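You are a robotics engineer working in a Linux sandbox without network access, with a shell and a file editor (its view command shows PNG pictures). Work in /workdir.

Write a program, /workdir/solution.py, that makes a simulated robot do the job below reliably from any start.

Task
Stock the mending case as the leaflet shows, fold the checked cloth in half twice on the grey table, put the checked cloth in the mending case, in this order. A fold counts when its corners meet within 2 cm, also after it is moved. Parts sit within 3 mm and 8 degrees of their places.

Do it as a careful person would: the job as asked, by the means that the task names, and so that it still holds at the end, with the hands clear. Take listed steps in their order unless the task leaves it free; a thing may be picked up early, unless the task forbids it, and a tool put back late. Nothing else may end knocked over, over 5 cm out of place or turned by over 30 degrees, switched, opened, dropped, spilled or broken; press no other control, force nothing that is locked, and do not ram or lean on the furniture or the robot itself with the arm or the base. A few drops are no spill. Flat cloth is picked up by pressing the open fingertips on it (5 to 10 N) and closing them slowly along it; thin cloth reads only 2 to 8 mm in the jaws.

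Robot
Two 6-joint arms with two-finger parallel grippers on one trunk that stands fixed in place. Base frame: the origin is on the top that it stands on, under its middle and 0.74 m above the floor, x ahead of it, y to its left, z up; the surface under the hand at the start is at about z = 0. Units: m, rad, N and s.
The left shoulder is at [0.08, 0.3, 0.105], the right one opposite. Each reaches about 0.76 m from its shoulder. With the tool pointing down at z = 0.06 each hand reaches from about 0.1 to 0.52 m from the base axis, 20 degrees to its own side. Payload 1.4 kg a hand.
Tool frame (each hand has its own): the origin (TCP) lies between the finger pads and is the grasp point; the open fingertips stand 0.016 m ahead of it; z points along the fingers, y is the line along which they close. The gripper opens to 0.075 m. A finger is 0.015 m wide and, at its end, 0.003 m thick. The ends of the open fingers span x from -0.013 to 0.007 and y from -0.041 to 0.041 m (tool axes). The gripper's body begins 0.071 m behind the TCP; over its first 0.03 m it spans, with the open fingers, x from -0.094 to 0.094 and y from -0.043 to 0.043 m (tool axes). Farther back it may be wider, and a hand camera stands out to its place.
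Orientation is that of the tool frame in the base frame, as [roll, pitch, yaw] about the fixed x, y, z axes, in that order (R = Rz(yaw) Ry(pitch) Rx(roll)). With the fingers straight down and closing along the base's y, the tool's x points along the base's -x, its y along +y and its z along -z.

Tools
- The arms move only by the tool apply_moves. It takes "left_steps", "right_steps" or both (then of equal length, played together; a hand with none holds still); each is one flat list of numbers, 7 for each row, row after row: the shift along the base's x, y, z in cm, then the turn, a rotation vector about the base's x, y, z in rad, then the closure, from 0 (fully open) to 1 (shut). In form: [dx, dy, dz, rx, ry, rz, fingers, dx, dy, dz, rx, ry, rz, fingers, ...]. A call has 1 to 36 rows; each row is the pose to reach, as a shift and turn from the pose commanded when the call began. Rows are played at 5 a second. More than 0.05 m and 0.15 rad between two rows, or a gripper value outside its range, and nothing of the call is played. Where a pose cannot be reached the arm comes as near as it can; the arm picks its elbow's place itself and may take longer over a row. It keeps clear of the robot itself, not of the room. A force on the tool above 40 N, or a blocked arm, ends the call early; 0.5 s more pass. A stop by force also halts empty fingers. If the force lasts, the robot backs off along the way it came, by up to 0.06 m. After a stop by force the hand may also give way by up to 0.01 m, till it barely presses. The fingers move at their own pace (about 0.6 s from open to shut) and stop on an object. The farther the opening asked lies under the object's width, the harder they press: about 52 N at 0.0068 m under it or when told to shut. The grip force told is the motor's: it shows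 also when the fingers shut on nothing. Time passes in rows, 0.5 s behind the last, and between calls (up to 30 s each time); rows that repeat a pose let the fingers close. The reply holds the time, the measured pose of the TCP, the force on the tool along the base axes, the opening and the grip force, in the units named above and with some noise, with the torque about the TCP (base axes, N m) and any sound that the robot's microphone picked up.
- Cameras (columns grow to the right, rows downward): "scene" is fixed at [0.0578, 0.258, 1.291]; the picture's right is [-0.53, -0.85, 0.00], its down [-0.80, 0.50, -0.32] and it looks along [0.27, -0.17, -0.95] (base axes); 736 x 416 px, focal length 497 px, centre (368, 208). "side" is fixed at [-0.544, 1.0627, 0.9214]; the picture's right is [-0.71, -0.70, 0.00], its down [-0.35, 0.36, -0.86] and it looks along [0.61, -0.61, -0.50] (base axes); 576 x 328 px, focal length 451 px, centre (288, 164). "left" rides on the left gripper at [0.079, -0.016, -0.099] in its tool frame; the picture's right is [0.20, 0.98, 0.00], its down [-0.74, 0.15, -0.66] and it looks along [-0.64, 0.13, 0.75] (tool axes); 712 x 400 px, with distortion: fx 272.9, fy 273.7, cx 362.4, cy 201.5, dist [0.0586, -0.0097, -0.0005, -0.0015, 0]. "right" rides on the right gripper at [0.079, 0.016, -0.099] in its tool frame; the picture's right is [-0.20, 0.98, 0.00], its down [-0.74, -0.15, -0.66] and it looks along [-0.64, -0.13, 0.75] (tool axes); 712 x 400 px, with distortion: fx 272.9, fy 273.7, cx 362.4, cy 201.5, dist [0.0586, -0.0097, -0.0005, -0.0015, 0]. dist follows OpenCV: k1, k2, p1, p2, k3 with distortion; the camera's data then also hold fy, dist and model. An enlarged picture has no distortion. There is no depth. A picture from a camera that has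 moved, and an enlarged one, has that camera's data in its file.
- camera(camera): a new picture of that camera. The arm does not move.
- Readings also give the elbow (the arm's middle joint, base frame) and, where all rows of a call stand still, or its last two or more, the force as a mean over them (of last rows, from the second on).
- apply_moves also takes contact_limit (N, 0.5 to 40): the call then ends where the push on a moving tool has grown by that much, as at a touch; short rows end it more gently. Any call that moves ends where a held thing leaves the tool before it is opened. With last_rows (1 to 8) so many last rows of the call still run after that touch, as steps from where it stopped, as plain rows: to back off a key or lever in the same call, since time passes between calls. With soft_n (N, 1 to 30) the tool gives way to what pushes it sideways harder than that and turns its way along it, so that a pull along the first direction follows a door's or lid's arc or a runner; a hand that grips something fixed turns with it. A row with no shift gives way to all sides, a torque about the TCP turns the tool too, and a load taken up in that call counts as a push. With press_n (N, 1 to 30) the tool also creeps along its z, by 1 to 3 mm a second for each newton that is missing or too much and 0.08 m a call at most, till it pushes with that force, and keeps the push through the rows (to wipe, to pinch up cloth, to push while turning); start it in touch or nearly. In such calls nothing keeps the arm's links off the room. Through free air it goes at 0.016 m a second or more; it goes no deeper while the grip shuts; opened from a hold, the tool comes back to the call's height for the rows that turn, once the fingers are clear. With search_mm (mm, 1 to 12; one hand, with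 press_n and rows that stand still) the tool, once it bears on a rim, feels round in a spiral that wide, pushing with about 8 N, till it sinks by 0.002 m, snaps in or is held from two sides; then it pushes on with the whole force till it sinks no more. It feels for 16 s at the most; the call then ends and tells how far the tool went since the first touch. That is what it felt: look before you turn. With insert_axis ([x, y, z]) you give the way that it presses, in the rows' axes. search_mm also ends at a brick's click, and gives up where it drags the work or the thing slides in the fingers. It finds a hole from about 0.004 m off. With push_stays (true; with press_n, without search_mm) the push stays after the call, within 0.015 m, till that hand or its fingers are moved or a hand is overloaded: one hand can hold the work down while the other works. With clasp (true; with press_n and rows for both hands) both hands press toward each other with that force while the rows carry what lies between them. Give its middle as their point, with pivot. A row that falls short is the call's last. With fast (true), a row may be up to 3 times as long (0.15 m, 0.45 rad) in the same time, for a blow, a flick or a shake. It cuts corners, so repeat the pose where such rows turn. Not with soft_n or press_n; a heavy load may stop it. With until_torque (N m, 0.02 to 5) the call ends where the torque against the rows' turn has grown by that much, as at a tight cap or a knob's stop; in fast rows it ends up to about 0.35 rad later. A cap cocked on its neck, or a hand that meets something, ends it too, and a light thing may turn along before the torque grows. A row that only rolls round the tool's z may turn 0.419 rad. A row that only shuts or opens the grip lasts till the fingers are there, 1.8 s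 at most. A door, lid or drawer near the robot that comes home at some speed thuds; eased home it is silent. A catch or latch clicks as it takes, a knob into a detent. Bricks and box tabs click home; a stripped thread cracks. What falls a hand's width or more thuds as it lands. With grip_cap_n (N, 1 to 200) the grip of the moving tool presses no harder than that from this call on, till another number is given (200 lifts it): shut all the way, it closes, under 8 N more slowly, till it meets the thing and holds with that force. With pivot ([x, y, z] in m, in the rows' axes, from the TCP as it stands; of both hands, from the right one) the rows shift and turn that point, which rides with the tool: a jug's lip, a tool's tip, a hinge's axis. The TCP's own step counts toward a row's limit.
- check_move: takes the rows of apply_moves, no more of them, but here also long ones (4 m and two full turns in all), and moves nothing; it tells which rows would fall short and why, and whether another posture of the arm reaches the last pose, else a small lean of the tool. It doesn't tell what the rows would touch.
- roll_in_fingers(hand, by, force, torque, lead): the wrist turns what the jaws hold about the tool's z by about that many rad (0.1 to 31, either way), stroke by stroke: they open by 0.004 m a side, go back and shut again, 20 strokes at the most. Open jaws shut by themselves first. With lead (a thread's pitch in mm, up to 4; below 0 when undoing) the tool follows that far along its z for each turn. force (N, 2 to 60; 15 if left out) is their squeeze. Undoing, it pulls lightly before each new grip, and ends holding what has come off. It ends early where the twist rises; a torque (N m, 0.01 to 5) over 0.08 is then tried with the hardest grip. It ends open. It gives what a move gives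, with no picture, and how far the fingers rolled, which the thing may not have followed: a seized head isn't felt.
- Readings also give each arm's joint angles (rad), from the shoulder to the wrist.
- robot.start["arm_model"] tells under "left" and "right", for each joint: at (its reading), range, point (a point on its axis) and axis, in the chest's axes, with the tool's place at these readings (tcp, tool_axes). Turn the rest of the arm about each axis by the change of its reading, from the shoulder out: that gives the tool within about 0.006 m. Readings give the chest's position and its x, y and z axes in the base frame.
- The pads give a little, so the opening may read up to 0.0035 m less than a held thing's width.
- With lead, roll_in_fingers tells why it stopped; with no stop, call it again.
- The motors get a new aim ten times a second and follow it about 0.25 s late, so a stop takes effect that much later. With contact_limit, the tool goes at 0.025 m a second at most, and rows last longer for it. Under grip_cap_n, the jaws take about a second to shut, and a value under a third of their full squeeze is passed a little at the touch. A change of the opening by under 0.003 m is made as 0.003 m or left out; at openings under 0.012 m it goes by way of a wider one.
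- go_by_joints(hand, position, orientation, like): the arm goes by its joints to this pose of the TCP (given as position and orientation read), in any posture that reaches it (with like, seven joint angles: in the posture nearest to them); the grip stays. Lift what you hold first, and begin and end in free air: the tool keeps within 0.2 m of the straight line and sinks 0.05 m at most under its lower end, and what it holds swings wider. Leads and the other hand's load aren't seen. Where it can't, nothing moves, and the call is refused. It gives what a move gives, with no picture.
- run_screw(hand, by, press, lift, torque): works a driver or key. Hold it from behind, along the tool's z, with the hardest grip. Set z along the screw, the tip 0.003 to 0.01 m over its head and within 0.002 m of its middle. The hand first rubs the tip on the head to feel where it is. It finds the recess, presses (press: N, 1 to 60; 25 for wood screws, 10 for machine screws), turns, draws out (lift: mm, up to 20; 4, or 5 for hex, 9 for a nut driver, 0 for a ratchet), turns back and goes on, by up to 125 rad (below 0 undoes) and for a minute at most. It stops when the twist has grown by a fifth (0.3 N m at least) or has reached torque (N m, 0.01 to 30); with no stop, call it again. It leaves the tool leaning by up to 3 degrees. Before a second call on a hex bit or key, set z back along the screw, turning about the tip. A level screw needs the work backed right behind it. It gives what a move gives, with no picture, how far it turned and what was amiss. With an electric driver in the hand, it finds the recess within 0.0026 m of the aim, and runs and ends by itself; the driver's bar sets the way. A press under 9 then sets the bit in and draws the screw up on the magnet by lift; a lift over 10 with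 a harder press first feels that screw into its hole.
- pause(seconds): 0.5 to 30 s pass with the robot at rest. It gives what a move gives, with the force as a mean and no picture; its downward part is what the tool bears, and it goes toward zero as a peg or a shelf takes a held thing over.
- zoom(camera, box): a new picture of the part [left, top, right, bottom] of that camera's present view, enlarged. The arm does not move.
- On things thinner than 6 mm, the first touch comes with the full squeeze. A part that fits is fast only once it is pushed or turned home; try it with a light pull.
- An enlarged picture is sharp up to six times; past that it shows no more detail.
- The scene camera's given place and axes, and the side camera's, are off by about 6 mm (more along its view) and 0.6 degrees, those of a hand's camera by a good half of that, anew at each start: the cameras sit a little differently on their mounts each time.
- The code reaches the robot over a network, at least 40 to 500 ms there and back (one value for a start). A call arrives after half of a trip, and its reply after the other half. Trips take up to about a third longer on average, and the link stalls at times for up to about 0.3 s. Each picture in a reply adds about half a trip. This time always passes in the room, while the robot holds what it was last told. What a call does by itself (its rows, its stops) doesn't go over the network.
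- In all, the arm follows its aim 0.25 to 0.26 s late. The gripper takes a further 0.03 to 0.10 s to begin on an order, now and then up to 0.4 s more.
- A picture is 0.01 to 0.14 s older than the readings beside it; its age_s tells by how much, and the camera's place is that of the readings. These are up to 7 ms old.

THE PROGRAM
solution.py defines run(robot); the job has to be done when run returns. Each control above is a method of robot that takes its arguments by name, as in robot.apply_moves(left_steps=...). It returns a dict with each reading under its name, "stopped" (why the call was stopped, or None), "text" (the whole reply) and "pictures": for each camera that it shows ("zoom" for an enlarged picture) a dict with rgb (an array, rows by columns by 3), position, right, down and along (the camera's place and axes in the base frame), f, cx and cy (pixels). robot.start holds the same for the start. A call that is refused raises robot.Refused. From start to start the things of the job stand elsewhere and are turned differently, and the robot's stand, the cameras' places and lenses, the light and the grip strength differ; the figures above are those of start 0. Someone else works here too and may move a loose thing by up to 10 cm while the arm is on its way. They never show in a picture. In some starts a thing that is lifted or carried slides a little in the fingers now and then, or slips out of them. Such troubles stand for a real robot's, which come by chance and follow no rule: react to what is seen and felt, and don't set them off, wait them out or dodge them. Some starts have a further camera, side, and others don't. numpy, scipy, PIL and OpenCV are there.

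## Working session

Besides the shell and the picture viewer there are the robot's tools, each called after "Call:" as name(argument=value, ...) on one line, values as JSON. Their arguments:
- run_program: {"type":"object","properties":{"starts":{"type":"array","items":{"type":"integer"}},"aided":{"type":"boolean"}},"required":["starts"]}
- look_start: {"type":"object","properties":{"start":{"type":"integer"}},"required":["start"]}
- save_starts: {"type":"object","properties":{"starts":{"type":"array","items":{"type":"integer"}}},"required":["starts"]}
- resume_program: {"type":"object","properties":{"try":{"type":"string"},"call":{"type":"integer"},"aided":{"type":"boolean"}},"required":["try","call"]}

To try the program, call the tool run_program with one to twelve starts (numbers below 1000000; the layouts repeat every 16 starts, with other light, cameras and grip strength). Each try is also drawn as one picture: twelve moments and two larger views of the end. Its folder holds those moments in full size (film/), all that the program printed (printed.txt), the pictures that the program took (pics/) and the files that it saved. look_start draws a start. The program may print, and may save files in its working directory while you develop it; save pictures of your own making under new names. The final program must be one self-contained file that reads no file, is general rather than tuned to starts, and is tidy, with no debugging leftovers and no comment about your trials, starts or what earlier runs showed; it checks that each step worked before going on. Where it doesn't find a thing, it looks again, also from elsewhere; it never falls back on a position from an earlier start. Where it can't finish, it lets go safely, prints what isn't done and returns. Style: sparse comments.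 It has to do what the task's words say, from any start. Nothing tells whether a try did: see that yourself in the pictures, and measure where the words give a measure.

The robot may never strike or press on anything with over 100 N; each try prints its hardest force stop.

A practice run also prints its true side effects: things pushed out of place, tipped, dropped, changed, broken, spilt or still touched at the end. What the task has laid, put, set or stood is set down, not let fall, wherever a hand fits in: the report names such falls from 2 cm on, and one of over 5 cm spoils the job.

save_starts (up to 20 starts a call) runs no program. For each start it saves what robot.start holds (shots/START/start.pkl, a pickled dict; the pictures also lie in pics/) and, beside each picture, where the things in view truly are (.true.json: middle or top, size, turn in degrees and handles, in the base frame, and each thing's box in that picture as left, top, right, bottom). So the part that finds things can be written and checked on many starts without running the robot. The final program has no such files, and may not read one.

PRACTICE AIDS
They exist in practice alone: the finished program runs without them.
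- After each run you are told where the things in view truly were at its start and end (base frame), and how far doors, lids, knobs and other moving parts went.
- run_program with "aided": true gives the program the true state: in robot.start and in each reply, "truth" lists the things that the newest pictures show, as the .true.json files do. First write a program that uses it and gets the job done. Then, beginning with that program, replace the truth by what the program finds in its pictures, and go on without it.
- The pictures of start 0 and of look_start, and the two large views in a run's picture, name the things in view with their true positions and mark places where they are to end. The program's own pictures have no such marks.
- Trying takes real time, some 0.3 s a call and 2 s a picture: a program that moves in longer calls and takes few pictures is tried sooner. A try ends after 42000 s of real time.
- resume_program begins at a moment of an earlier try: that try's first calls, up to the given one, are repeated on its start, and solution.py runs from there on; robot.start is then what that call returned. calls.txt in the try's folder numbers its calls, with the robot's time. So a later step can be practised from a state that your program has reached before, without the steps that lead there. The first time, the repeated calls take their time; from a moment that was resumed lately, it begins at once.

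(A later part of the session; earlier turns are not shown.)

Call:
run_program(starts=[0,406,414,404,412,13,405,415,400,401,6,2], aided=true)

```text
start 0: the program ran to its end; ended at 455 s after 241 calls; force stops 0; side effects: none; picture: runs/195_start0/film.png
truly, at the start (base frame, m): cotton spool middle [0.608, -0.289, 0.017], turned -85.0 degrees; cotton spool middle [0.57, -0.341, 0.017], turned -99.0 degrees; cotton spool middle [0.171, -0.197, 0.017], turned 55.0 degrees; cotton spool middle [0.337, -0.315, 0.017], turned 88.0 degrees; cotton spool middle [0.617, -0.213, 0.017], turned -111.0 degrees; pin pot middle [0.293, -0.381, 0.013], turned 149.0 degrees; thimble middle [0.333, -0.47, 0.011], turned -112.0 degrees; needle tube middle [0.398, -0.299, 0.031], turned 33.0 degrees; tape measure middle [0.475, -0.467, 0.008], turned -158.0 degrees; checked cloth middle [0.386, 0.232, 0.001], its own corners [[0.227, 0.417, 0.002], [0.205, 0.084, 0.001], [0.536, 0.055, 0.001], [0.559, 0.388, 0.001]], 100% lying open; grey table top [0.348, 0.08, 0.0], turned -90.0 degrees; mending case top [0.441, -0.142, 0.005], turned -90.0 degrees; mending case middle [0.398, -0.142, 0.017], turned -90.0 degrees; mending kit leaflet middle [0.647, 0.203, 0.143], turned -90.0 degrees
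truly, at the end (base frame, m): cotton spool middle [0.608, -0.289, 0.017], turned -85.0 degrees; cotton spool middle [0.57, -0.341, 0.017], turned -99.0 degrees; cotton spool middle [0.171, -0.197, 0.017], turned 55.0 degrees; cotton spool middle [0.337, -0.315, 0.017], turned 88.0 degrees; cotton spool middle [0.617, -0.213, 0.017], turned -111.0 degrees; pin pot middle [0.293, -0.381, 0.013], turned 149.0 degrees; needle tube middle [0.398, -0.299, 0.031], turned 33.0 degrees; tape measure middle [0.475, -0.467, 0.008], turned -158.0 degrees; checked cloth middle [0.308, 0.175, 0.005], its own corners [[0.262, 0.081, 0.014], [0.257, 0.078, 0.001], [0.254, 0.076, 0.002], [0.252, 0.077, 0.013]], 28% lying open; grey table top [0.348, 0.08, 0.0], turned -90.0 degrees; mending case top [0.441, -0.142, 0.005], turned -90.0 degrees; mending case middle [0.398, -0.142, 0.017], turned -90.0 degrees; mending kit leaflet middle [0.647, 0.203, 0.143], turned -90.0 degrees

start 406: the program ran to its end; ended at 396 s after 244 calls; force stops 0; side effects: none; picture: runs/195_start406/film.png
truly, at the start (base frame, m): cotton spool middle [0.381, -0.362, 0.017], turned -148.0 degrees; cotton spool middle [0.199, -0.219, 0.017], turned 176.0 degrees; cotton spool middle [0.358, -0.48, 0.017], turned -150.0 degrees; cotton spool middle [0.137, -0.377, 0.017], turned 28.0 degrees; cotton spool middle [0.444, -0.449, 0.017], turned 179.0 degrees; pin pot middle [0.237, -0.303, 0.013], turned 19.0 degrees; thimble middle [0.129, -0.243, 0.011], turned -41.0 degrees; needle tube middle [0.496, -0.3, 0.031], turned -67.0 degrees; tape measure middle [0.555, -0.318, 0.008], turned -37.0 degrees; checked cloth middle [0.4, 0.235, 0.001], its own corners [[0.222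, 0.401, 0.002], [0.237, 0.067, 0.001], [0.569, 0.076, 0.001], [0.554, 0.409, 0.001]], 100% lying open; grey table top [0.348, 0.08, 0.0], turned -90.0 degrees; mending case top [0.441, -0.142, 0.005], turned -90.0 degrees; mending case middle [0.398, -0.142, 0.017], turned -90.0 degrees; mending kit leaflet middle [0.666, 0.253, 0.143], turned -89.0 degrees
truly, at the end (base frame, m): cotton spool middle [0.381, -0.362, 0.017], turned -148.0 degrees; cotton spool middle [0.199, -0.219, 0.017], turned 176.0 degrees; cotton spool middle [0.358, -0.48, 0.017], turned -150.0 degrees; cotton spool middle [0.137, -0.377, 0.017], turned 28.0 degrees; cotton spool middle [0.444, -0.449, 0.017], turned 179.0 degrees; pin pot middle [0.237, -0.303, 0.013], turned 19.0 degrees; thimble middle [0.129, -0.243, 0.011], turned -41.0 degrees; needle tube middle [0.496, -0.3, 0.031], turned -67.0 degrees; tape measure middle [0.555, -0.318, 0.008], turned -37.0 degrees; checked cloth middle [0.33, 0.166, 0.005], its own corners [[0.269, 0.074, 0.012], [0.269, 0.075, 0.001], [0.263, 0.073, 0.002], [0.265, 0.073, 0.012]], 28% lying open; grey table top [0.348, 0.08, 0.0], turned -90.0 degrees; mending case middle [0.398, -0.142, 0.017], turned -90.0 degrees

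start 414: the program ran to its end; ended at 355 s after 237 calls; force stops 0; side effects: none; picture: runs/195_start414/film.png
truly, at the start (base frame, m): cotton spool middle [0.465, -0.314, 0.017], turned 29.0 degrees; cotton spool middle [0.592, -0.308, 0.017], turned -33.0 degrees; cotton spool middle [0.27, -0.454, 0.017], turned 60.0 degrees; cotton spool middle [0.146, -0.342, 0.017], turned 137.0 degrees; cotton spool middle [0.273, -0.372, 0.017], turned 65.0 degrees; pin pot middle [0.342, -0.43, 0.013], turned 57.0 degrees; thimble middle [0.162, -0.124, 0.011], turned 9.0 degrees; needle tube middle [0.473, -0.396, 0.031], turned -18.0 degrees; tape measure middle [0.331, -0.327, 0.008], turned -177.0 degrees; checked cloth middle [0.369, 0.211, 0.001], its own corners [[0.194, 0.38, 0.002], [0.203, 0.046, 0.001], [0.536, 0.049, 0.001], [0.526, 0.383, 0.001]], 100% lying open; grey table top [0.348, 0.08, 0.0], turned -90.0 degrees; mending case top [0.441, -0.142, 0.005], turned -90.0 degrees; mending case middle [0.398, -0.142, 0.017], turned -90.0 degrees; mending kit leaflet middle [0.674, 0.284, 0.143], turned -91.0 degrees
truly, at the end (base frame, m): cotton spool middle [0.465, -0.314, 0.017], turned 29.0 degrees; cotton spool middle [0.592, -0.308, 0.017], turned -33.0 degrees; cotton spool middle [0.27, -0.454, 0.017], turned 60.0 degrees; cotton spool middle [0.146, -0.342, 0.017], turned 137.0 degrees; cotton spool middle [0.273, -0.372, 0.017], turned 65.0 degrees; pin pot middle [0.342, -0.43, 0.013], turned 57.0 degrees; thimble middle [0.162, -0.124, 0.011], turned 9.0 degrees; tape measure middle [0.331, -0.327, 0.008], turned -177.0 degrees; checked cloth middle [0.322, 0.165, 0.005], its own corners [[0.264, 0.07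, 0.011], [0.267, 0.073, 0.001], [0.257, 0.074, 0.001], [0.26, 0.066, 0.011]], 28% lying open; grey table top [0.348, 0.08, 0.0], turned -90.0 degrees; mending case top [0.441, -0.142, 0.005], turned -90.0 degrees; mending case middle [0.398, -0.142, 0.017], turned -90.0 degrees

start 404: the program ran to its end; ended at 514 s after 339 calls; force stops 0; side effects: none; picture: runs/195_start404/film.png
truly, at the start (base frame, m): cotton spool middle [0.238, -0.55, 0.017], turned -22.0 degrees; cotton spool middle [0.297, -0.564, 0.017], turned -26.0 degrees; cotton spool middle [0.179, -0.671, 0.017], turned -90.0 degrees; cotton spool middle [0.074, -0.525, 0.017], turned -172.0 degrees; cotton spool middle [0.421, -0.557, 0.017], turned 168.0 degrees; pin pot middle [0.36, -0.617, 0.013], turned -133.0 degrees; thimble middle [0.366, -0.712, 0.011], turned -142.0 degrees; needle tube middle [0.007, -0.447, 0.031], turned -57.0 degrees; tape measure middle [0.113, -0.59, 0.008], turned 7.0 degrees; checked cloth middle [0.284, -0.082, 0.001], its own corners [[0.092, 0.068, 0.002], [0.136, -0.263, 0.001], [0.466, -0.226, 0.001], [0.423, 0.105, 0.001]], 100% lying open; grey table top [0.298, -0.17, 0.0], turned -90.0 degrees; mending case top [0.391, -0.392, 0.005], turned -90.0 degrees; mending case middle [0.348, -0.392, 0.017], turned -90.0 degrees; mending kit leaflet middle [0.611, -0.083, 0.143], turned -89.0 degrees
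truly, at the end (base frame, m): cotton spool middle [0.238, -0.55, 0.017], turned -22.0 degrees; cotton spool middle [0.297, -0.564, 0.017], turned -26.0 degrees; cotton spool middle [0.179, -0.671, 0.017], turned -90.0 degrees; cotton spool middle [0.074, -0.525, 0.017], turned -172.0 degrees; cotton spool middle [0.421, -0.557, 0.017], turned 168.0 degrees; pin pot middle [0.36, -0.617, 0.013], turned -133.0 degrees; thimble middle [0.366, -0.712, 0.011], turned -142.0 degrees; needle tube middle [0.007, -0.447, 0.031], turned -57.0 degrees; tape measure middle [0.113, -0.59, 0.008], turned 7.0 degrees; checked cloth middle [0.321, 0.028, 0.006], its own corners [[0.244, -0.055, 0.009], [0.264, -0.053, 0.001], [0.258, -0.062, 0.001], [0.252, -0.069, 0.011]], 28% lying open; grey table top [0.298, -0.17, 0.0], turned -90.0 degrees; mending case top [0.391, -0.392, 0.005], turned -90.0 degrees; mending case middle [0.348, -0.392, 0.017], turned -90.0 degrees; mending kit leaflet middle [0.611, -0.083, 0.143], turned -89.0 degrees

start 412: the program ran to its end; ended at 388 s after 238 calls; force stops 0; side effects: none; picture: runs/195_start412/film.png
truly, at the start (base frame, m): cotton spool middle [0.262, -0.296, 0.017], turned -46.0 degrees; cotton spool middle [0.373, -0.397, 0.017], turned -142.0 degrees; cotton spool middle [0.131, -0.433, 0.017], turned -128.0 degrees; cotton spool middle [0.579, -0.356, 0.017], turned -25.0 degrees; cotton spool middle [0.436, -0.303, 0.017], turned 135.0 degrees; pin pot middle [0.485, -0.388, 0.013], turned 57.0 degrees; thimble middle [0.306, -0.489, 0.011], turned -143.0 degrees; needle tube middle [0.636, -0.378, 0.031], turned 104.0 degrees; tape measure middle [0.141, -0.214, 0.008], turned 153.0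 degrees; checked cloth middle [0.353, 0.18, 0.001], its own corners [[0.157, 0.325, 0.002], [0.21, -0.005, 0.001], [0.539, 0.041, 0.001], [0.487, 0.37, 0.001]], 100% lying open; grey table top [0.348, 0.08, 0.0], turned -90.0 degrees; mending case top [0.441, -0.142, 0.005], turned -90.0 degrees; mending case middle [0.398, -0.142, 0.017], turned -90.0 degrees; mending kit leaflet middle [0.664, 0.196, 0.143], turned -93.0 degrees
truly, at the end (base frame, m): cotton spool middle [0.262, -0.296, 0.017], turned -46.0 degrees; cotton spool middle [0.373, -0.397, 0.017], turned -142.0 degrees; cotton spool middle [0.131, -0.433, 0.017], turned -128.0 degrees; cotton spool middle [0.579, -0.356, 0.017], turned -25.0 degrees; cotton spool middle [0.436, -0.303, 0.017], turned 135.0 degrees; pin pot middle [0.485, -0.388, 0.013], turned 57.0 degrees; thimble middle [0.306, -0.489, 0.011], turned -143.0 degrees; needle tube middle [0.636, -0.378, 0.031], turned 104.0 degrees; tape measure middle [0.141, -0.214, 0.008], turned 153.0 degrees; checked cloth middle [0.338, 0.167, 0.005], its own corners [[0.287, 0.072, 0.014], [0.293, 0.067, 0.001], [0.284, 0.067, 0.001], [0.298, 0.065, 0.017]], 28% lying open; grey table top [0.348, 0.08, 0.0], turned -90.0 degrees; mending case top [0.441, -0.142, 0.005], turned -90.0 degrees; mending case middle [0.398, -0.142, 0.017], turned -90.0 degrees

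start 13: the program ran to its end; ended at 324 s after 222 calls; force stops 0; side effects: none; picture: runs/195_start13/film.png
truly, at the start (base frame, m): cotton spool middle [0.056, -0.473, 0.017], turned -27.0 degrees; cotton spool middle [0.288, -0.62, 0.017], turned 107.0 degrees; cotton spool middle [0.468, -0.498, 0.017], turned 150.0 degrees; cotton spool middle [0.14, -0.47, 0.017], turned 128.0 degrees; cotton spool middle [0.198, -0.545, 0.017], turned -156.0 degrees; pin pot middle [0.396, -0.567, 0.013], turned 113.0 degrees; thimble middle [0.585, -0.343, 0.011], turned 150.0 degrees; needle tube middle [0.487, -0.581, 0.031], turned -117.0 degrees; tape measure middle [0.256, -0.475, 0.008], turned 70.0 degrees; checked cloth middle [0.334, 0.066, 0.001], its own corners [[0.168, 0.244, 0.002], [0.159, -0.089, 0.001], [0.491, -0.105, 0.001], [0.5, 0.229, 0.001]], 100% lying open; grey table top [0.298, -0.07, 0.0], turned -90.0 degrees; mending case top [0.391, -0.292, 0.005], turned -90.0 degrees; mending kit leaflet middle [0.613, 0.055, 0.143], turned -87.0 degrees
truly, at the end (base frame, m): cotton spool middle [0.056, -0.473, 0.017], turned -27.0 degrees; cotton spool middle [0.288, -0.62, 0.017], turned 107.0 degrees; cotton spool middle [0.468, -0.498, 0.017], turned 150.0 degrees; cotton spool middle [0.198, -0.545, 0.017], turned -156.0 degrees; pin pot middle [0.396, -0.567, 0.013], turned 113.0 degrees; thimble middle [0.585, -0.343, 0.011], turned 150.0 degrees; needle tube middle [0.487, -0.581, 0.031], turned -117.0 degrees; tape measure middle [0.256, -0.475, 0.008], turned 70.0 degrees; checked cloth middle [0.312, 0.081, 0.006], its own corners [[0.273, -0.013, 0.011], [0.261, -0.011, 0.001], [0.255, -0.019, 0.001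], [0.253, -0.016, 0.019]], 28% lying open; grey table top [0.298, -0.07, 0.0], turned -90.0 degrees; mending case top [0.391, -0.292, 0.005], turned -90.0 degrees; mending case middle [0.348, -0.292, 0.017], turned -90.0 degrees; mending kit leaflet middle [0.613, 0.055, 0.143], turned -87.0 degrees

start 405: the program ran to its end; ended at 397 s after 283 calls; force stops 0; side effects: none; picture: runs/195_start405/film.png
truly, at the start (base frame, m): cotton spool middle [0.391, -0.34, 0.017], turned 119.0 degrees; cotton spool middle [0.42, -0.41, 0.017], turned 96.0 degrees; cotton spool middle [0.271, -0.38, 0.017], turned 52.0 degrees; cotton spool middle [0.318, -0.478, 0.017], turned -21.0 degrees; cotton spool middle [0.153, -0.262, 0.017], turned 86.0 degrees; pin pot middle [0.335, -0.321, 0.013], turned 126.0 degrees; thimble middle [0.583, -0.333, 0.011], turned 71.0 degrees; needle tube middle [0.445, -0.316, 0.031], turned 153.0 degrees; tape measure middle [0.223, -0.44, 0.008], turned 131.0 degrees; checked cloth middle [0.365, 0.21, 0.001], its own corners [[0.146, 0.317, 0.002], [0.257, 0.003, 0.001], [0.572, 0.107, 0.001], [0.461, 0.422, 0.001]], 100% lying open; mending case top [0.441, -0.142, 0.005], turned -90.0 degrees; mending case middle [0.398, -0.142, 0.017], turned -90.0 degrees; mending kit leaflet middle [0.662, 0.301, 0.143], turned -94.0 degrees
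truly, at the end (base frame, m): cotton spool middle [0.391, -0.34, 0.017], turned 119.0 degrees; cotton spool middle [0.42, -0.41, 0.017], turned 96.0 degrees; cotton spool middle [0.271, -0.38, 0.017], turned 52.0 degrees; cotton spool middle [0.318, -0.478, 0.017], turned -21.0 degrees; cotton spool middle [0.153, -0.262, 0.017], turned 86.0 degrees; pin pot middle [0.335, -0.321, 0.013], turned 126.0 degrees; thimble middle [0.583, -0.333, 0.011], turned 71.0 degrees; needle tube middle [0.445, -0.316, 0.031], turned 153.0 degrees; tape measure middle [0.223, -0.44, 0.008], turned 131.0 degrees; checked cloth middle [0.32, 0.164, 0.005], its own corners [[0.277, 0.068, 0.01], [0.275, 0.071, 0.001], [0.265, 0.07, 0.001], [0.252, 0.067, 0.01]], 27% lying open; grey table top [0.348, 0.08, 0.0], turned -90.0 degrees; mending case top [0.441, -0.142, 0.005], turned -90.0 degrees; mending case middle [0.398, -0.142, 0.017], turned -90.0 degrees; mending kit leaflet middle [0.662, 0.301, 0.143], turned -94.0 degrees

start 415: the program ran to its end; ended at 638 s after 355 calls; force stops 0; side effects: none; picture: runs/195_start415/film.png
truly, at the start (base frame, m): cotton spool middle [0.34, -0.462, 0.017], turned 42.0 degrees; cotton spool middle [0.438, -0.356, 0.017], turned 110.0 degrees; cotton spool middle [0.577, -0.315, 0.017], turned -36.0 degrees; cotton spool middle [0.215, -0.371, 0.017], turned 172.0 degrees; cotton spool middle [0.581, -0.475, 0.017], turned 101.0 degrees; pin pot middle [0.191, -0.281, 0.013], turned -2.0 degrees; thimble middle [0.186, -0.18, 0.011], turned -105.0 degrees; tape measure middle [0.149, -0.461, 0.008], turned -81.0 degrees; checked cloth middle [0.335, 0.195, 0.001], its own corners [[0.136, 0.335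, 0.002], [0.197, 0.007, 0.001], [0.525, 0.061, 0.001], [0.464, 0.389, 0.001]], 100% lying open; grey table top [0.348, 0.08, 0.0], turned -90.0 degrees; mending case top [0.441, -0.142, 0.005], turned -90.0 degrees; mending case middle [0.398, -0.142, 0.017], turned -90.0 degrees; mending kit leaflet middle [0.659, 0.2, 0.143], turned -88.0 degrees
truly, at the end (base frame, m): cotton spool middle [0.34, -0.462, 0.017], turned 42.0 degrees; cotton spool middle [0.438, -0.356, 0.017], turned 110.0 degrees; cotton spool middle [0.577, -0.315, 0.017], turned -36.0 degrees; cotton spool middle [0.215, -0.371, 0.017], turned 172.0 degrees; cotton spool middle [0.581, -0.475, 0.017], turned 101.0 degrees; pin pot middle [0.191, -0.281, 0.013], turned -2.0 degrees; thimble middle [0.186, -0.18, 0.011], turned -105.0 degrees; needle tube middle [0.269, -0.467, 0.031], turned -115.0 degrees; tape measure middle [0.149, -0.461, 0.008], turned -81.0 degrees; checked cloth middle [0.338, 0.177, 0.006], its own corners [[0.292, 0.079, 0.012], [0.296, 0.074, 0.001], [0.294, 0.074, 0.002], [0.289, 0.077, 0.009]], 27% lying open; grey table top [0.348, 0.08, 0.0], turned -90.0 degrees; mending case top [0.441, -0.142, 0.005], turned -90.0 degrees; mending kit leaflet middle [0.659, 0.2, 0.143], turned -88.0 degrees; mending case middle [0.398, -0.142, 0.017], turned -90.0 degrees

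start 400: the program ran to its end; ended at 396 s after 232 calls; force stops 0; side effects: none; picture: runs/195_start400/film.png
truly, at the start (base frame, m): cotton spool middle [0.608, -0.289, 0.017], turned -85.0 degrees; cotton spool middle [0.57, -0.341, 0.017], turned -99.0 degrees; cotton spool middle [0.171, -0.197, 0.017], turned 55.0 degrees; cotton spool middle [0.337, -0.315, 0.017], turned 88.0 degrees; cotton spool middle [0.617, -0.213, 0.017], turned -111.0 degrees; pin pot middle [0.293, -0.381, 0.013], turned 149.0 degrees; thimble middle [0.333, -0.47, 0.011], turned -112.0 degrees; needle tube middle [0.398, -0.299, 0.031], turned 33.0 degrees; tape measure middle [0.475, -0.467, 0.008], turned -158.0 degrees; checked cloth middle [0.386, 0.232, 0.001], its own corners [[0.227, 0.417, 0.002], [0.205, 0.084, 0.001], [0.536, 0.055, 0.001], [0.559, 0.388, 0.001]], 100% lying open; grey table top [0.348, 0.08, 0.0], turned -90.0 degrees; mending case top [0.441, -0.142, 0.005], turned -90.0 degrees; mending case middle [0.398, -0.142, 0.017], turned -90.0 degrees; mending kit leaflet middle [0.647, 0.203, 0.143], turned -90.0 degrees
truly, at the end (base frame, m): cotton spool middle [0.608, -0.289, 0.017], turned -85.0 degrees; cotton spool middle [0.57, -0.341, 0.017], turned -99.0 degrees; cotton spool middle [0.171, -0.197, 0.017], turned 55.0 degrees; cotton spool middle [0.337, -0.315, 0.017], turned 88.0 degrees; cotton spool middle [0.617, -0.213, 0.017], turned -111.0 degrees; pin pot middle [0.293, -0.381, 0.013], turned 149.0 degrees; thimble middle [0.333, -0.47, 0.011], turned -112.0 degrees; needle tube middle [0.398, -0.299, 0.031], turned 33.0 degrees; tape measure middle [0.475, -0.467, 0.008], turned -158.0 degrees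; checked cloth middle [0.321, 0.182, 0.007], its own corners [[0.261, 0.1, 0.011], [0.269, 0.088, 0.001], [0.266, 0.088, 0.003], [0.252, 0.092, 0.003]], 26% lying open; grey table top [0.348, 0.08, 0.0], turned -90.0 degrees; mending case top [0.441, -0.142, 0.005], turned -90.0 degrees; mending case middle [0.398, -0.142, 0.017], turned -90.0 degrees; mending kit leaflet middle [0.647, 0.203, 0.143], turned -90.0 degrees

start 401: the program ran to its end; ended at 293 s after 221 calls; force stops 0; side effects: none; picture: runs/195_start401/film.png
truly, at the start (base frame, m): cotton spool middle [0.13, -0.549, 0.017], turned 121.0 degrees; cotton spool middle [0.202, -0.575, 0.017], turned -163.0 degrees; cotton spool middle [0.37, -0.457, 0.017], turned -91.0 degrees; cotton spool middle [0.022, -0.419, 0.017], turned 75.0 degrees; cotton spool middle [0.473, -0.537, 0.017], turned 107.0 degrees; pin pot middle [0.28, -0.479, 0.013], turned 41.0 degrees; thimble middle [0.557, -0.437, 0.011], turned 62.0 degrees; needle tube middle [0.431, -0.588, 0.031], turned 64.0 degrees; tape measure middle [0.617, -0.387, 0.008], turned 70.0 degrees; checked cloth middle [0.334, 0.078, 0.001], its own corners [[0.124, 0.201, 0.002], [0.21, -0.121, 0.001], [0.533, -0.041, 0.001], [0.446, 0.281, 0.001]], 100% lying open; grey table top [0.298, -0.07, 0.0], turned -90.0 degrees; mending case top [0.391, -0.292, 0.005], turned -90.0 degrees; mending case middle [0.348, -0.292, 0.017], turned -90.0 degrees; mending kit leaflet middle [0.614, 0.014, 0.143], turned -91.0 degrees
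truly, at the end (base frame, m): cotton spool middle [0.13, -0.549, 0.017], turned 121.0 degrees; cotton spool middle [0.202, -0.575, 0.017], turned -163.0 degrees; cotton spool middle [0.37, -0.457, 0.017], turned -91.0 degrees; cotton spool middle [0.022, -0.419, 0.017], turned 75.0 degrees; cotton spool middle [0.473, -0.537, 0.017], turned 107.0 degrees; pin pot middle [0.28, -0.479, 0.013], turned 41.0 degrees; thimble middle [0.557, -0.437, 0.011], turned 62.0 degrees; needle tube middle [0.431, -0.588, 0.031], turned 64.0 degrees; tape measure middle [0.617, -0.387, 0.008], turned 70.0 degrees; checked cloth middle [0.289, 0.08, 0.007], its own corners [[0.238, -0.009, 0.012], [0.253, -0.016, 0.001], [0.253, -0.021, 0.002], [0.236, -0.02, 0.009]], 27% lying open; grey table top [0.298, -0.07, 0.0], turned -90.0 degrees; mending case top [0.391, -0.292, 0.005], turned -90.0 degrees; mending case middle [0.348, -0.292, 0.017], turned -90.0 degrees; mending kit leaflet middle [0.614, 0.014, 0.143], turned -91.0 degrees

start 6: the program ran to its end; ended at 401 s after 295 calls; force stops 0; side effects: none; picture: runs/195_start6/film.png
truly, at the start (base frame, m): cotton spool middle [0.381, -0.362, 0.017], turned -148.0 degrees; cotton spool middle [0.199, -0.219, 0.017], turned 176.0 degrees; cotton spool middle [0.358, -0.48, 0.017], turned -150.0 degrees; cotton spool middle [0.137, -0.377, 0.017], turned 28.0 degrees; cotton spool middle [0.444, -0.449, 0.017], turned 179.0 degrees; pin pot middle [0.237, -0.303, 0.013], turned 19.0 degrees; thimble middle [0.129, -0.243, 0.011], turned -41.0 degrees; needle tube middle [0.496, -0.3, 0.031], turned -67.0 degrees; tape measure middle [0.555, -0.318, 0.008], turned -37.0 degrees; checked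 cloth middle [0.4, 0.235, 0.001], its own corners [[0.222, 0.401, 0.002], [0.237, 0.067, 0.001], [0.569, 0.076, 0.001], [0.554, 0.409, 0.001]], 100% lying open; grey table top [0.348, 0.08, 0.0], turned -90.0 degrees; mending case top [0.441, -0.142, 0.005], turned -90.0 degrees; mending case middle [0.398, -0.142, 0.017], turned -90.0 degrees; mending kit leaflet middle [0.666, 0.253, 0.143], turned -89.0 degrees
truly, at the end (base frame, m): cotton spool middle [0.381, -0.362, 0.017], turned -148.0 degrees; cotton spool middle [0.199, -0.219, 0.017], turned 176.0 degrees; cotton spool middle [0.358, -0.48, 0.017], turned -150.0 degrees; cotton spool middle [0.137, -0.377, 0.017], turned 28.0 degrees; cotton spool middle [0.444, -0.449, 0.017], turned 179.0 degrees; pin pot middle [0.237, -0.303, 0.013], turned 19.0 degrees; thimble middle [0.129, -0.243, 0.011], turned -41.0 degrees; needle tube middle [0.496, -0.3, 0.031], turned -67.0 degrees; tape measure middle [0.555, -0.318, 0.008], turned -37.0 degrees; checked cloth middle [0.322, 0.163, 0.005], its own corners [[0.28, 0.062, 0.012], [0.277, 0.063, 0.001], [0.269, 0.064, 0.001], [0.278, 0.058, 0.011]], 29% lying open; grey table top [0.348, 0.08, 0.0], turned -90.0 degrees; mending case top [0.441, -0.142, 0.005], turned -90.0 degrees; mending case middle [0.398, -0.142, 0.017], turned -90.0 degrees; mending kit leaflet middle [0.666, 0.253, 0.143], turned -89.0 degrees

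start 2: the program ran to its end; ended at 320 s after 232 calls; force stops 0; side effects: none; picture: runs/195_start2/film.png
truly, at the start (base frame, m): cotton spool middle [0.306, -0.59, 0.017], turned 42.0 degrees; cotton spool middle [0.118, -0.582, 0.017], turned -128.0 degrees; cotton spool middle [0.396, -0.587, 0.017], turned -150.0 degrees; cotton spool middle [-0.015, -0.398, 0.017], turned 23.0 degrees; cotton spool middle [0.114, -0.524, 0.017], turned 66.0 degrees; pin pot middle [0.403, -0.642, 0.013], turned 72.0 degrees; thimble middle [0.24, -0.616, 0.011], turned 137.0 degrees; needle tube middle [0.537, -0.478, 0.031], turned -17.0 degrees; tape measure middle [0.127, -0.659, 0.008], turned 171.0 degrees; checked cloth middle [0.277, -0.04, 0.001], its own corners [[0.059, 0.07, 0.002], [0.166, -0.246, 0.001], [0.483, -0.146, 0.001], [0.377, 0.17, 0.001]], 100% lying open; grey table top [0.298, -0.17, 0.0], turned -90.0 degrees; mending case top [0.391, -0.392, 0.005], turned -90.0 degrees; mending case middle [0.348, -0.392, 0.017], turned -90.0 degrees; mending kit leaflet middle [0.613, -0.023, 0.143], turned -88.0 degrees
truly, at the end (base frame, m): cotton spool middle [0.306, -0.59, 0.017], turned 42.0 degrees; cotton spool middle [0.118, -0.582, 0.017], turned -128.0 degrees; cotton spool middle [0.396, -0.587, 0.017], turned -150.0 degrees; cotton spool middle [-0.015, -0.398, 0.017], turned 23.0 degrees; cotton spool middle [0.114, -0.524, 0.017], turned 66.0 degrees; pin pot middle [0.403, -0.642, 0.013], turned 72.0 degrees; thimble middle [0.24, -0.616, 0.011], turned 137.0 degrees; needle tube middle [0.537, -0.478, 0.031], turned -17.0 degrees; tape measure middle [0.127, -0.659, 0.008], turned 171.0 degrees; checked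 cloth middle [0.307, 0.034, 0.008], its own corners [[0.272, -0.049, 0.01], [0.266, -0.061, 0.001], [0.262, -0.067, 0.002], [0.247, -0.067, 0.009]], 27% lying open; grey table top [0.298, -0.17, 0.0], turned -90.0 degrees; mending case top [0.391, -0.392, 0.005], turned -90.0 degrees; mending case middle [0.348, -0.392, 0.017], turned -90.0 degrees; mending kit leaflet middle [0.613, -0.023, 0.143], turned -88.0 degrees
```

```bash
cd /workdir && python3 t171.py 195; python3 t156.py 195; python3 t165.py 195
```

```text
195 ['(.028, .032), (.0285, .0285), (.6, .55), .005'] N [19, 20, 22, 22, 23, 27, 31, 40] f [24, 28, 42, 42]
0 21 2 14.5 14.5 1.0
21 25 4 17.2 18.0 0.5
25 33 3 19.3 21.0 0.33
33 99 3 22.7 21.0 0.33
195/400  near1 hop0 gaps 2.5 2.2 fb -10.5 past -4.4 lastmove  0.5  -4, 13, 9 -14,  7, 1 c2x -1 M17 | -12, -6, 9  -4,-16, 1 c2x  0 M17 |
195/412  near1 hop0 gaps 2.7 3.4 fb  -6.9 past -4.0 lastmove  0.9   0,  5,13   9, -4,16 c2x -4 M21 |  -5, -2,13   2, 10,16 c2x  0 M21 |
195/13   near0 hop0 gaps 2.2 1.8 fb  -4.5 past -4.0 lastmove  1.3  15,  1,10  -5, -1,18 c2x -3 M21 |  -2, 15,10   1, -5,18 c2x  4 M21 |
195/0    near1 hop0 gaps 1.9 2.6 fb  -4.3 past -4.6 lastmove  0.9   7,  2,12  -3,  1,12 c2x -2 M15 |  -4,  6,12   0, -4,12 c2x  1 M15 |
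195/414  near1 hop0 gaps 2.2 2.9 fb  -2.7 past -2.6 lastmove -0.2   1, -4,10  -4, -7,10 c2x -5 M14 |   4,  2,10   8, -2,10 c2x  0 M14 |
195/6    near1 hop0 gaps 2.2 2.0 fb  -0.2 past -5.5 lastmove  1.7   6, -3,11   4, -7,10 c2x -4 M15 |   2,  7,11   6,  5,10 c2x  0 M15 |
195/406  near1 hop0 gaps 2.9 2.7 fb   2.3 past -3.8 lastmove  0.9   3, -1,10  -1, -1,10 c2x -3 M11 |   0,  3,10   1, -1,10 c2x  1 M11 |
195/415  near1 hop0 gaps 4.0 2.9 fb   6.8 past -3.9 lastmove  0.6  -2,  6,10  -5,  4, 8 c2x -1 M12 |  -5, -3,10  -3, -6, 8 c2x  0 M12 |
195/2    near0 hop0 gaps 3.1 2.2 fb   8.6 past -0.5 lastmove -0.1   9, 14, 8 -17, -2, 8 c2x -2 M30 | -15,  8, 8   3,-17, 8 c2x  3 M30 |
195/401  near0 hop0 gaps 2.5 2.3 fb   9.3 past -2.1 lastmove -1.3 -15, 10,10 -17, -1, 8 c2x  0 M21 | -10,-15,10   2,-17, 8 c2x  2 M21 |
195/405  near1 hop0 gaps 2.8 2.8 fb   9.6 past -2.6 lastmove -0.2   6, -4, 9 -18,  1, 9 c2x -5 M25 |   2,  7, 9   4,-18, 9 c2x  0 M25 |
195/404  near0 hop0 gaps 3.1 2.7 fb   9.9 past -3.2 lastmove  0.2 -17,  2, 8  -8,-12,10 c2x -3 M22 |  -2,-17, 8  12, -9,10 c2x  4 M22 |
```

View /workdir/v/a.png

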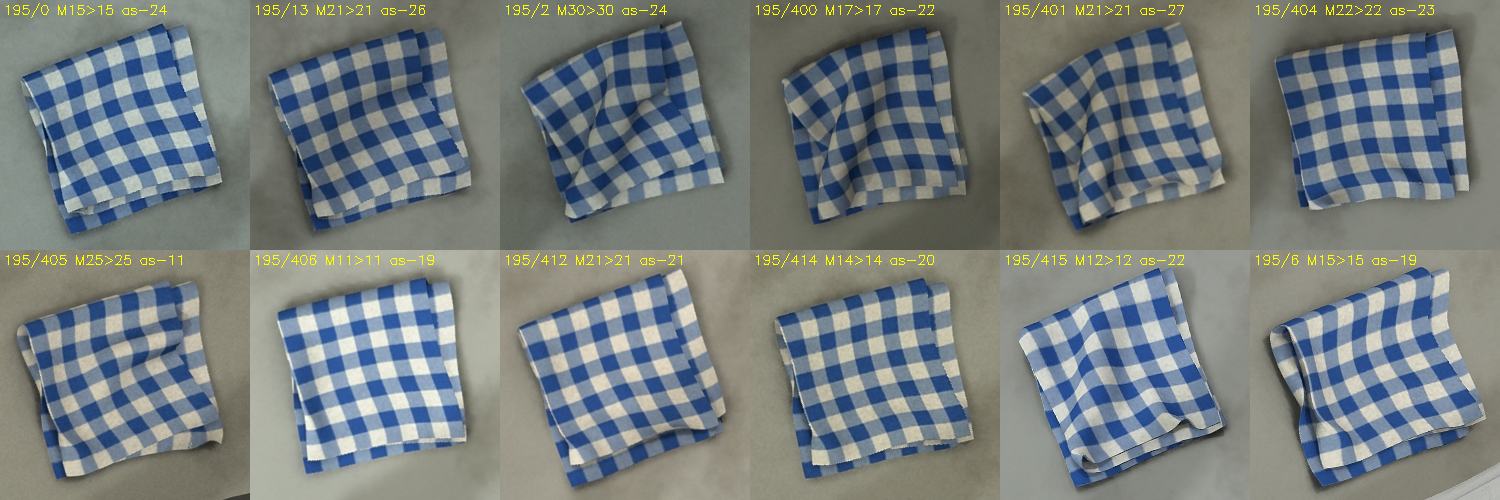

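```bash
cd /workdir && python3 t156.py '18[6-9]|19[0-5]' | cut -c1-110; cat t156.py | head -40
```

```text
191/547  near0 hop0 gaps 4.1 3.1 fb -14.3 past 10.6 lastmove -2.7  18, 17,10   4,  7, 8 c2x -3 M29 |  20,  1,1
193/405  near1 hop0 gaps 2.4 2.8 fb -13.3 past -5.4 lastmove  2.6  -5, 10, 6  -5,  4, 7 c2x  0 M13 |  -6,  0, 
191/536  near0 hop1 gaps 2.8 3.2 fb -12.0 past  4.7 lastmove  1.7 -17, 16, 4  -8, -1,14 c2x -3 M25 | -13, 14, 
193/400  near1 hop0 gaps 2.8 2.8 fb -10.7 past -1.5 lastmove -2.3   0, 12, 8  -6, 19, 6 c2x -2 M21 |   0, 13, 
195/400  near1 hop0 gaps 2.5 2.2 fb -10.5 past -4.4 lastmove  0.5  -4, 13, 9 -14,  7, 1 c2x -1 M17 | -12, -6, 
192/412  near1 hop0 gaps 2.4 1.7 fb  -7.2 past -4.2 lastmove  0.2   7, -8,11  -3,-10, 7 c2x -5 M19 |  12, -7,1
195/412  near1 hop0 gaps 2.7 3.4 fb  -6.9 past -4.0 lastmove  0.9   0,  5,13   9, -4,16 c2x -4 M21 |  -5, -2,1
188/535  near0 hop1 gaps 3.3 2.7 fb  -6.8 past -3.4 lastmove  3.6  -7,  7,10 -15,  4,10 c2x -4 M21 |  -4,  0,1
193/410  near0 hop0 gaps 2.3 2.7 fb  -6.7 past -3.8 lastmove  0.6   0,  8, 9  -2,  3, 9 c2x -4 M13 |   4,  5,1
193/409  near0 hop0 gaps 3.0 1.9 fb  -6.6 past -4.9 lastmove  2.6  -5,  7, 8  -5, -1,10 c2x -6 M15 |   2,  9,1
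186/406  near1 hop0 gaps 2.5 2.2 fb  -6.0 past -2.8 lastmove -1.9   0, -2,10  -7, -2, 6 c2x -3 M11 |  -8, -2, 
193/401  near0 hop0 gaps 2.3 2.6 fb  -5.2 past -4.8 lastmove  1.4   7,  4,13   8,  3,10 c2x -4 M17 |  10, -3,1
191/539  near0 hop0 gaps 2.5 3.2 fb  -5.2 past -4.1 lastmove  0.9  -6,  2, 9  -1, -9,12 c2x -6 M18 |  -4,  2,1
193/45   near0 hop0 gaps 3.0 2.7 fb  -5.1 past -2.8 lastmove -0.2  -9, 14, 8 -13,  7,12 c2x -4 M21 |   0, 16,1
195/13   near0 hop0 gaps 2.2 1.8 fb  -4.5 past -4.0 lastmove  1.3  15,  1,10  -5, -1,18 c2x -3 M21 |  -2, 15,1
193/0    near1 hop0 gaps 3.1 2.9 fb  -4.3 past -3.9 lastmove  0.2  -4, 21, 6  -6,  3,14 c2x -3 M23 | -15, 20, 
195/0    near1 hop0 gaps 1.9 2.6 fb  -4.3 past -4.6 lastmove  0.9   7,  2,12  -3,  1,12 c2x -2 M15 |  -4,  6,1
193/415  near1 hop0 gaps 2.5 2.7 fb  -4.1 past -3.2 lastmove -0.7  -1, 13, 8 -11,  4, 4 c2x -1 M16 |  -2, 14, 
193/406  near1 hop0 gaps 2.5 2.7 fb  -3.8 past -5.0 lastmove  0.0  -5, 12, 8 -15, 10, 8 c2x -2 M21 | -10, 10, 
189/533  near1 hop0 gaps 1.9 3.4 fb  -3.7 past  0.1 lastmove  0.9  -2, 18, 7   1,  2,14 c2x -4 M21 |  -2,  8, 
191/541  near0 hop0 gaps 3.2 2.8 fb  -3.5 past  1.1 lastmove -5.7  22, 10,12   9,  8,12 c2x -1 M27 |  24, -8,1
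186/6    near1 hop0 gaps 2.2 2.7 fb  -2.7 past  0.4 lastmove  1.1  -2, -4,11  -3, -7,10 c2x -3 M13 |  -3, -4,1
195/414  near1 hop0 gaps 2.2 2.9 fb  -2.7 past -2.6 lastmove -0.2   1, -4,10  -4, -7,10 c2x -5 M14 |   4,  2,1
192/414  near1 hop0 gaps 2.5 2.7 fb  -2.4 past -5.1 lastmove -0.8   5,  2,10  -2, -2,10 c2x -2 M11 |   5, -2,1
192/404  near0 hop0 gaps 2.4 2.4 fb  -1.9 past -3.2 lastmove  0.1  -5,  4, 6 -13, -9, 8 c2x  2 M19 |  -6,-10, 
189/530  near0 hop0 gaps 2.7 2.7 fb  -1.8 past  0.5 lastmove  0.5   5,  5,10   1, -3,12 c2x -5 M15 |   8,  4,1
192/0    near1 hop0 gaps 2.4 2.6 fb  -1.4 past -4.3 lastmove  0.1  11, -1,12   9, -2,12 c2x -3 M17 |  11,  2,1
189/524  near1 hop0 gaps 2.5 2.7 fb  -0.9 past -0.1 lastmove  0.5   0,  8,10 -14,  4, 8 c2x -1 M18 |  -6,  5,1
191/544  near1 hop0 gaps 2.4 2.6 fb  -0.3 past -2.9 lastmove -0.1   2,  0,10  -4, -2,10 c2x -3 M12 |   5,  4,1
192/6    near1 hop0 gaps 2.7 2.5 fb  -0.2 past -3.5 lastmove  0.5   6, -4,12   3, -7,12 c2x -3 M14 |   9,  0,1
195/6    near1 hop0 gaps 2.2 2.0 fb  -0.2 past -5.5 lastmove  1.7   6, -3,11   4, -7,10 c2x -4 M15 |   2,  7,1
193/13   near0 hop0 gaps 2.8 2.0 fb  -0.1 past -5.8 lastmove  2.4   1,  8,12  -1,  5,10 c2x -1 M15 |   7, 10,1
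186/0    near1 hop0 gaps 2.4 1.9 fb   0.0 past -1.2 lastmove  2.2   5, -2,11  -9, -1,12 c2x -2 M16 |  10,  3,1
186/401  near0 hop0 gaps 2.7 2.0 fb   0.0 past -1.9 lastmove  2.7   5, -8,15  -7, -7, 9 c2x -5 M19 |  12,-16,1
186/9    near0 hop1 gaps 2.2 2.0 fb   0.0 past -0.4 lastmove  0.9  -3, -3,12 -18,  1, 6 c2x -6 M24 |   2,  2,1
189/522  near0 hop0 gaps 2.3 2.7 fb   0.0 past -1.2 lastmove  1.4  -7,  6,10  -8,  1,12 c2x -2 M15 |   0, 10,1
189/528  near1 hop0 gaps 2.6 2.6 fb   0.2 past  0.5 lastmove  0.6  -1, -7,11  -3, -8, 9 c2x -4 M14 |   2, -4,1
192/415  near1 hop0 gaps 2.5 2.5 fb   0.6 past -5.4 lastmove  2.5  14, -4, 8 -21,  2, 6 c2x -2 M36 |  11, -4,1
191/529  near0 hop1 gaps 2.4 2.1 fb   0.8 past -5.6 lastmove  0.9   3,  4, 9  -1, -6,16 c2x -3 M19 |   7, -4,1
189/526  near1 hop0 gaps 2.5 2.2 fb   1.4 past -0.2 lastmove  0.2   8,  1,10 -11,  3, 8 c2x -2 M19 |  -2,  2,1
191/537  near0 hop0 gaps 2.3 2.0 fb   1.6 past -0.9 lastmove  0.3   5,  1,12  -3, -1, 8 c2x -2 M13 |   9,  4,1
191/542  near1 hop0 gaps 3.0 2.6 fb   1.6 past -2.7 lastmove  0.4   4, -4,10   2, -8, 9 c2x -4 M14 |   6, -6,1
192/13   near0 hop0 gaps 2.8 2.4 fb   1.9 past -3.0 lastmove -0.6   4,  1,14   3, -1,12 c2x -2 M14 |   7,  2,1
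193/414  near1 hop0 gaps 1.9 3.2 fb   2.1 past -3.8 lastmove  0.2  -1, 14, 9  -9, 11,10 c2x -2 M19 | -10, 12,1
195/406  near1 hop0 gaps 2.9 2.7 fb   2.3 past -3.8 lastmove  0.9   3, -1,10  -1, -1,10 c2x -3 M11 |   0,  3,1
188/534  near1 hop0 gaps 2.5 3.2 fb   2.7 past  3.3 lastmove -1.0   0,  7, 8 -16,  3, 6 c2x -2 M19 |  -9, 12,1
186/410  near0 hop0 gaps 2.7 2.7 fb   2.8 past -3.3 lastmove  4.5   5, -5, 8  -7, -3, 6 c2x -3 M13 |   6, -6,1
192/403  near0 hop0 gaps 2.9 2.7 fb   2.8 past -3.6 lastmove  0.2   5,  1,12   1, -1,10 c2x -2 M12 |   5,  2,1
186/2    near0 hop0 gaps 2.5 2.8 fb   3.0 past -3.2 lastmove  2.9  -1,  2,11   3, -3,10 c2x -4 M12 |   7,  5,1
192/405  near1 hop0 gaps 2.8 2.4 fb   3.6 past -2.7 lastmove -0.2   4, -1,12   2, -3, 6 c2x -1 M12 |   3, -2,1
191/543  near1 hop0 gaps 2.9 2.6 fb   4.3 past -3.4 lastmove  1.4   4,  3,11  -1, -2,13 c2x -6 M15 |   4,  2,1
186/403  near0 hop0 gaps 2.5 2.7 fb   4.4 past -3.3 lastmove  2.8   1, -2,12  -3, -3,10 c2x -3 M12 |   1,  2,1
191/546  near0 hop0 gaps 2.9 2.9 fb   4.6 past -2.1 lastmove -0.2  -1, -1,12  -5, -1,10 c2x -4 M14 |   0, -4,1
192/408  near0 hop0 gaps 2.6 2.4 fb   4.7 past -3.2 lastmove -0.3   0, -5,10   0, -7, 8 c2x -4 M12 |   6, -8,1
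193/404  near0 hop0 gaps 3.1 2.4 fb   4.8 past -3.5 lastmove  0.5  -1,  6,10  -6,  0,14 c2x -5 M17 |   3,  6,1
189/527  near1 hop0 gaps 2.3 2.3 fb   4.9 past -2.2 lastmove  2.3   2,  3,11  -8,  2, 9 c2x -2 M14 |   2, -2,1
192/2    near0 hop0 gaps 2.5 2.8 fb   5.2 past  0.6 lastmove -2.5  -4, -4,12 -15, -2, 8 c2x -4 M20 |  -4,  0,1
186/405  near1 hop0 gaps 2.8 2.6 fb   5.7 past  0.1 lastmove  0.0   2, -7,10  -9, -3, 4 c2x -2 M13 |   2,-11,1
192/409  near0 hop0 gaps 2.7 1.9 fb   6.4 past -6.0 lastmove  1.3   6,  1,12   0, -2,14 c2x -4 M15 |  11,  5,1
195/415  near1 hop0 gaps 4.0 2.9 fb   6.8 past -3.9 lastmove  0.6  -2,  6,10  -5,  4, 8 c2x -1 M12 |  -5, -3,1
189/531  near0 hop0 gaps 3.1 2.9 fb   7.3 past -0.8 lastmove -0.2   3,  4,12  -7,  0,10 c2x -2 M13 |   2, -9,1
186/45   near0 hop0 gaps 2.4 2.6 fb   7.4 past -0.4 lastmove  0.8   3,  1,12  -3, -7,12 c2x -7 M17 |   7, -7,1
189/532  near0 hop0 gaps 2.8 2.5 fb   7.4 past  1.2 lastmove -1.0  -4,  2,10 -12,  0,10 c2x -4 M19 |   2,  0,1
195/2    near0 hop0 gaps 3.1 2.2 fb   8.6 past -0.5 lastmove -0.1   9, 14, 8 -17, -2, 8 c2x -2 M30 | -15,  8, 
191/538  near0 hop0 gaps 2.5 2.4 fb   8.8 past -3.1 lastmove  0.2   4,  2,12  -3, -1,10 c2x -4 M13 |   6,  6,1
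189/523  near0 hop0 gaps 2.9 2.6 fb   9.1 past  2.6 lastmove -0.3  -1,  0,12 -11, -4,13 c2x -6 M21 |   2, -1,1
189/525  near0 hop0 gaps 2.2 2.5 fb   9.3 past  1.6 lastmove -0.8  -3,  8,10 -10, -2,14 c2x -4 M20 |   6,  3,1
195/401  near0 hop0 gaps 2.5 2.3 fb   9.3 past -2.1 lastmove -1.3 -15, 10,10 -17, -1, 8 c2x  0 M21 | -10,-15,1
195/405  near1 hop0 gaps 2.8 2.8 fb   9.6 past -2.6 lastmove -0.2   6, -4, 9 -18,  1, 9 c2x -5 M25 |   2,  7, 
195/404  near0 hop0 gaps 3.1 2.7 fb   9.9 past -3.2 lastmove  0.2 -17,  2, 8  -8,-12,10 c2x -3 M22 |  -2,-17, 
191/540  near1 hop0 gaps 2.3 2.7 fb  13.2 past -3.9 lastmove -3.0   0,-13,10 -26,-10, 4 c2x -1 M29 |  -9,-20, 
import sys,os,re,numpy as np
def get(l):
    m=re.findall(r'@\S+ 3:(\S+) 2:(\S+) 1:(\S+) \| max (\d+)',l)
    d=np.array([[0,0,0]]+[[float(x) for x in w.split(',')] for w in m[-1][:3]]); return d-d[2:].mean(0)
M=lambda d:np.linalg.norm(d[...,:,None,:]-d[...,None,:,:],axis=-1).max((-1,-2))
rows=[]
for r in sorted(os.listdir('runs')):
    if not re.match(sys.argv[1],r) or not os.path.exists(f'runs/{r}/log.txt'): continue
    t=open(f'runs/{r}/log.txt').read()
    if 'STATE fold2' not in t or 'NOTE aside' not in t or not re.search('roll .* landing',t): continue
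    L=lambda s:re.findall(r'cloth .*max.*',s)[-1]
    try: a=get(L(t[:t.index('STATE fold2')])); b=get(L(t))[:,[1,0,2]]*[-1,1,1]
    except Exception: continue
    h=float(re.findall(r'NOTE aside \S+ (\S+)',t)[-1]); c,s=np.cos(h),np.sin(h); a[:,:2]=a[:,:2]@np.array([[c,-s],[s,c]])
    R=np.array(re.findall(r'roll (\S+) (\S+) landing (\S+)',t),float); g=re.findall(r'GAP (\S+) ([\d.]+)\n',t)[-1]
    base=float(re.findall(r'LANDING = .35, (\S+)',open(f'runs/{r}/solution.py').read())[0])*1000
    tow=0;hop=0
    for m in R[:-1,1]:
        tow+=m
        if tow>11: hop+=1;tow=0
    rows.append((r,h>.15,hop,*map(float,g),R[-1,2]-base,R[-1,0]-R[-1,2],R[-1,1],a,b,base))
if __name__=='__main__':
  for r in sorted(rows,key=lambda r:r[5]): print('%-8s near%d hop%d gaps %.1f %.1f fb %5.1f past %4.1f lastmove %4.1f'%(r[0].replace('_start','/'),*r[1:8]),*[' '.join('%3d,%3d,%2d'%tuple(c) for c in d[:2].round())+' c2x%3d M%d |'%(d[2,0].round(),M(d)) for d in r[8:10]])
```

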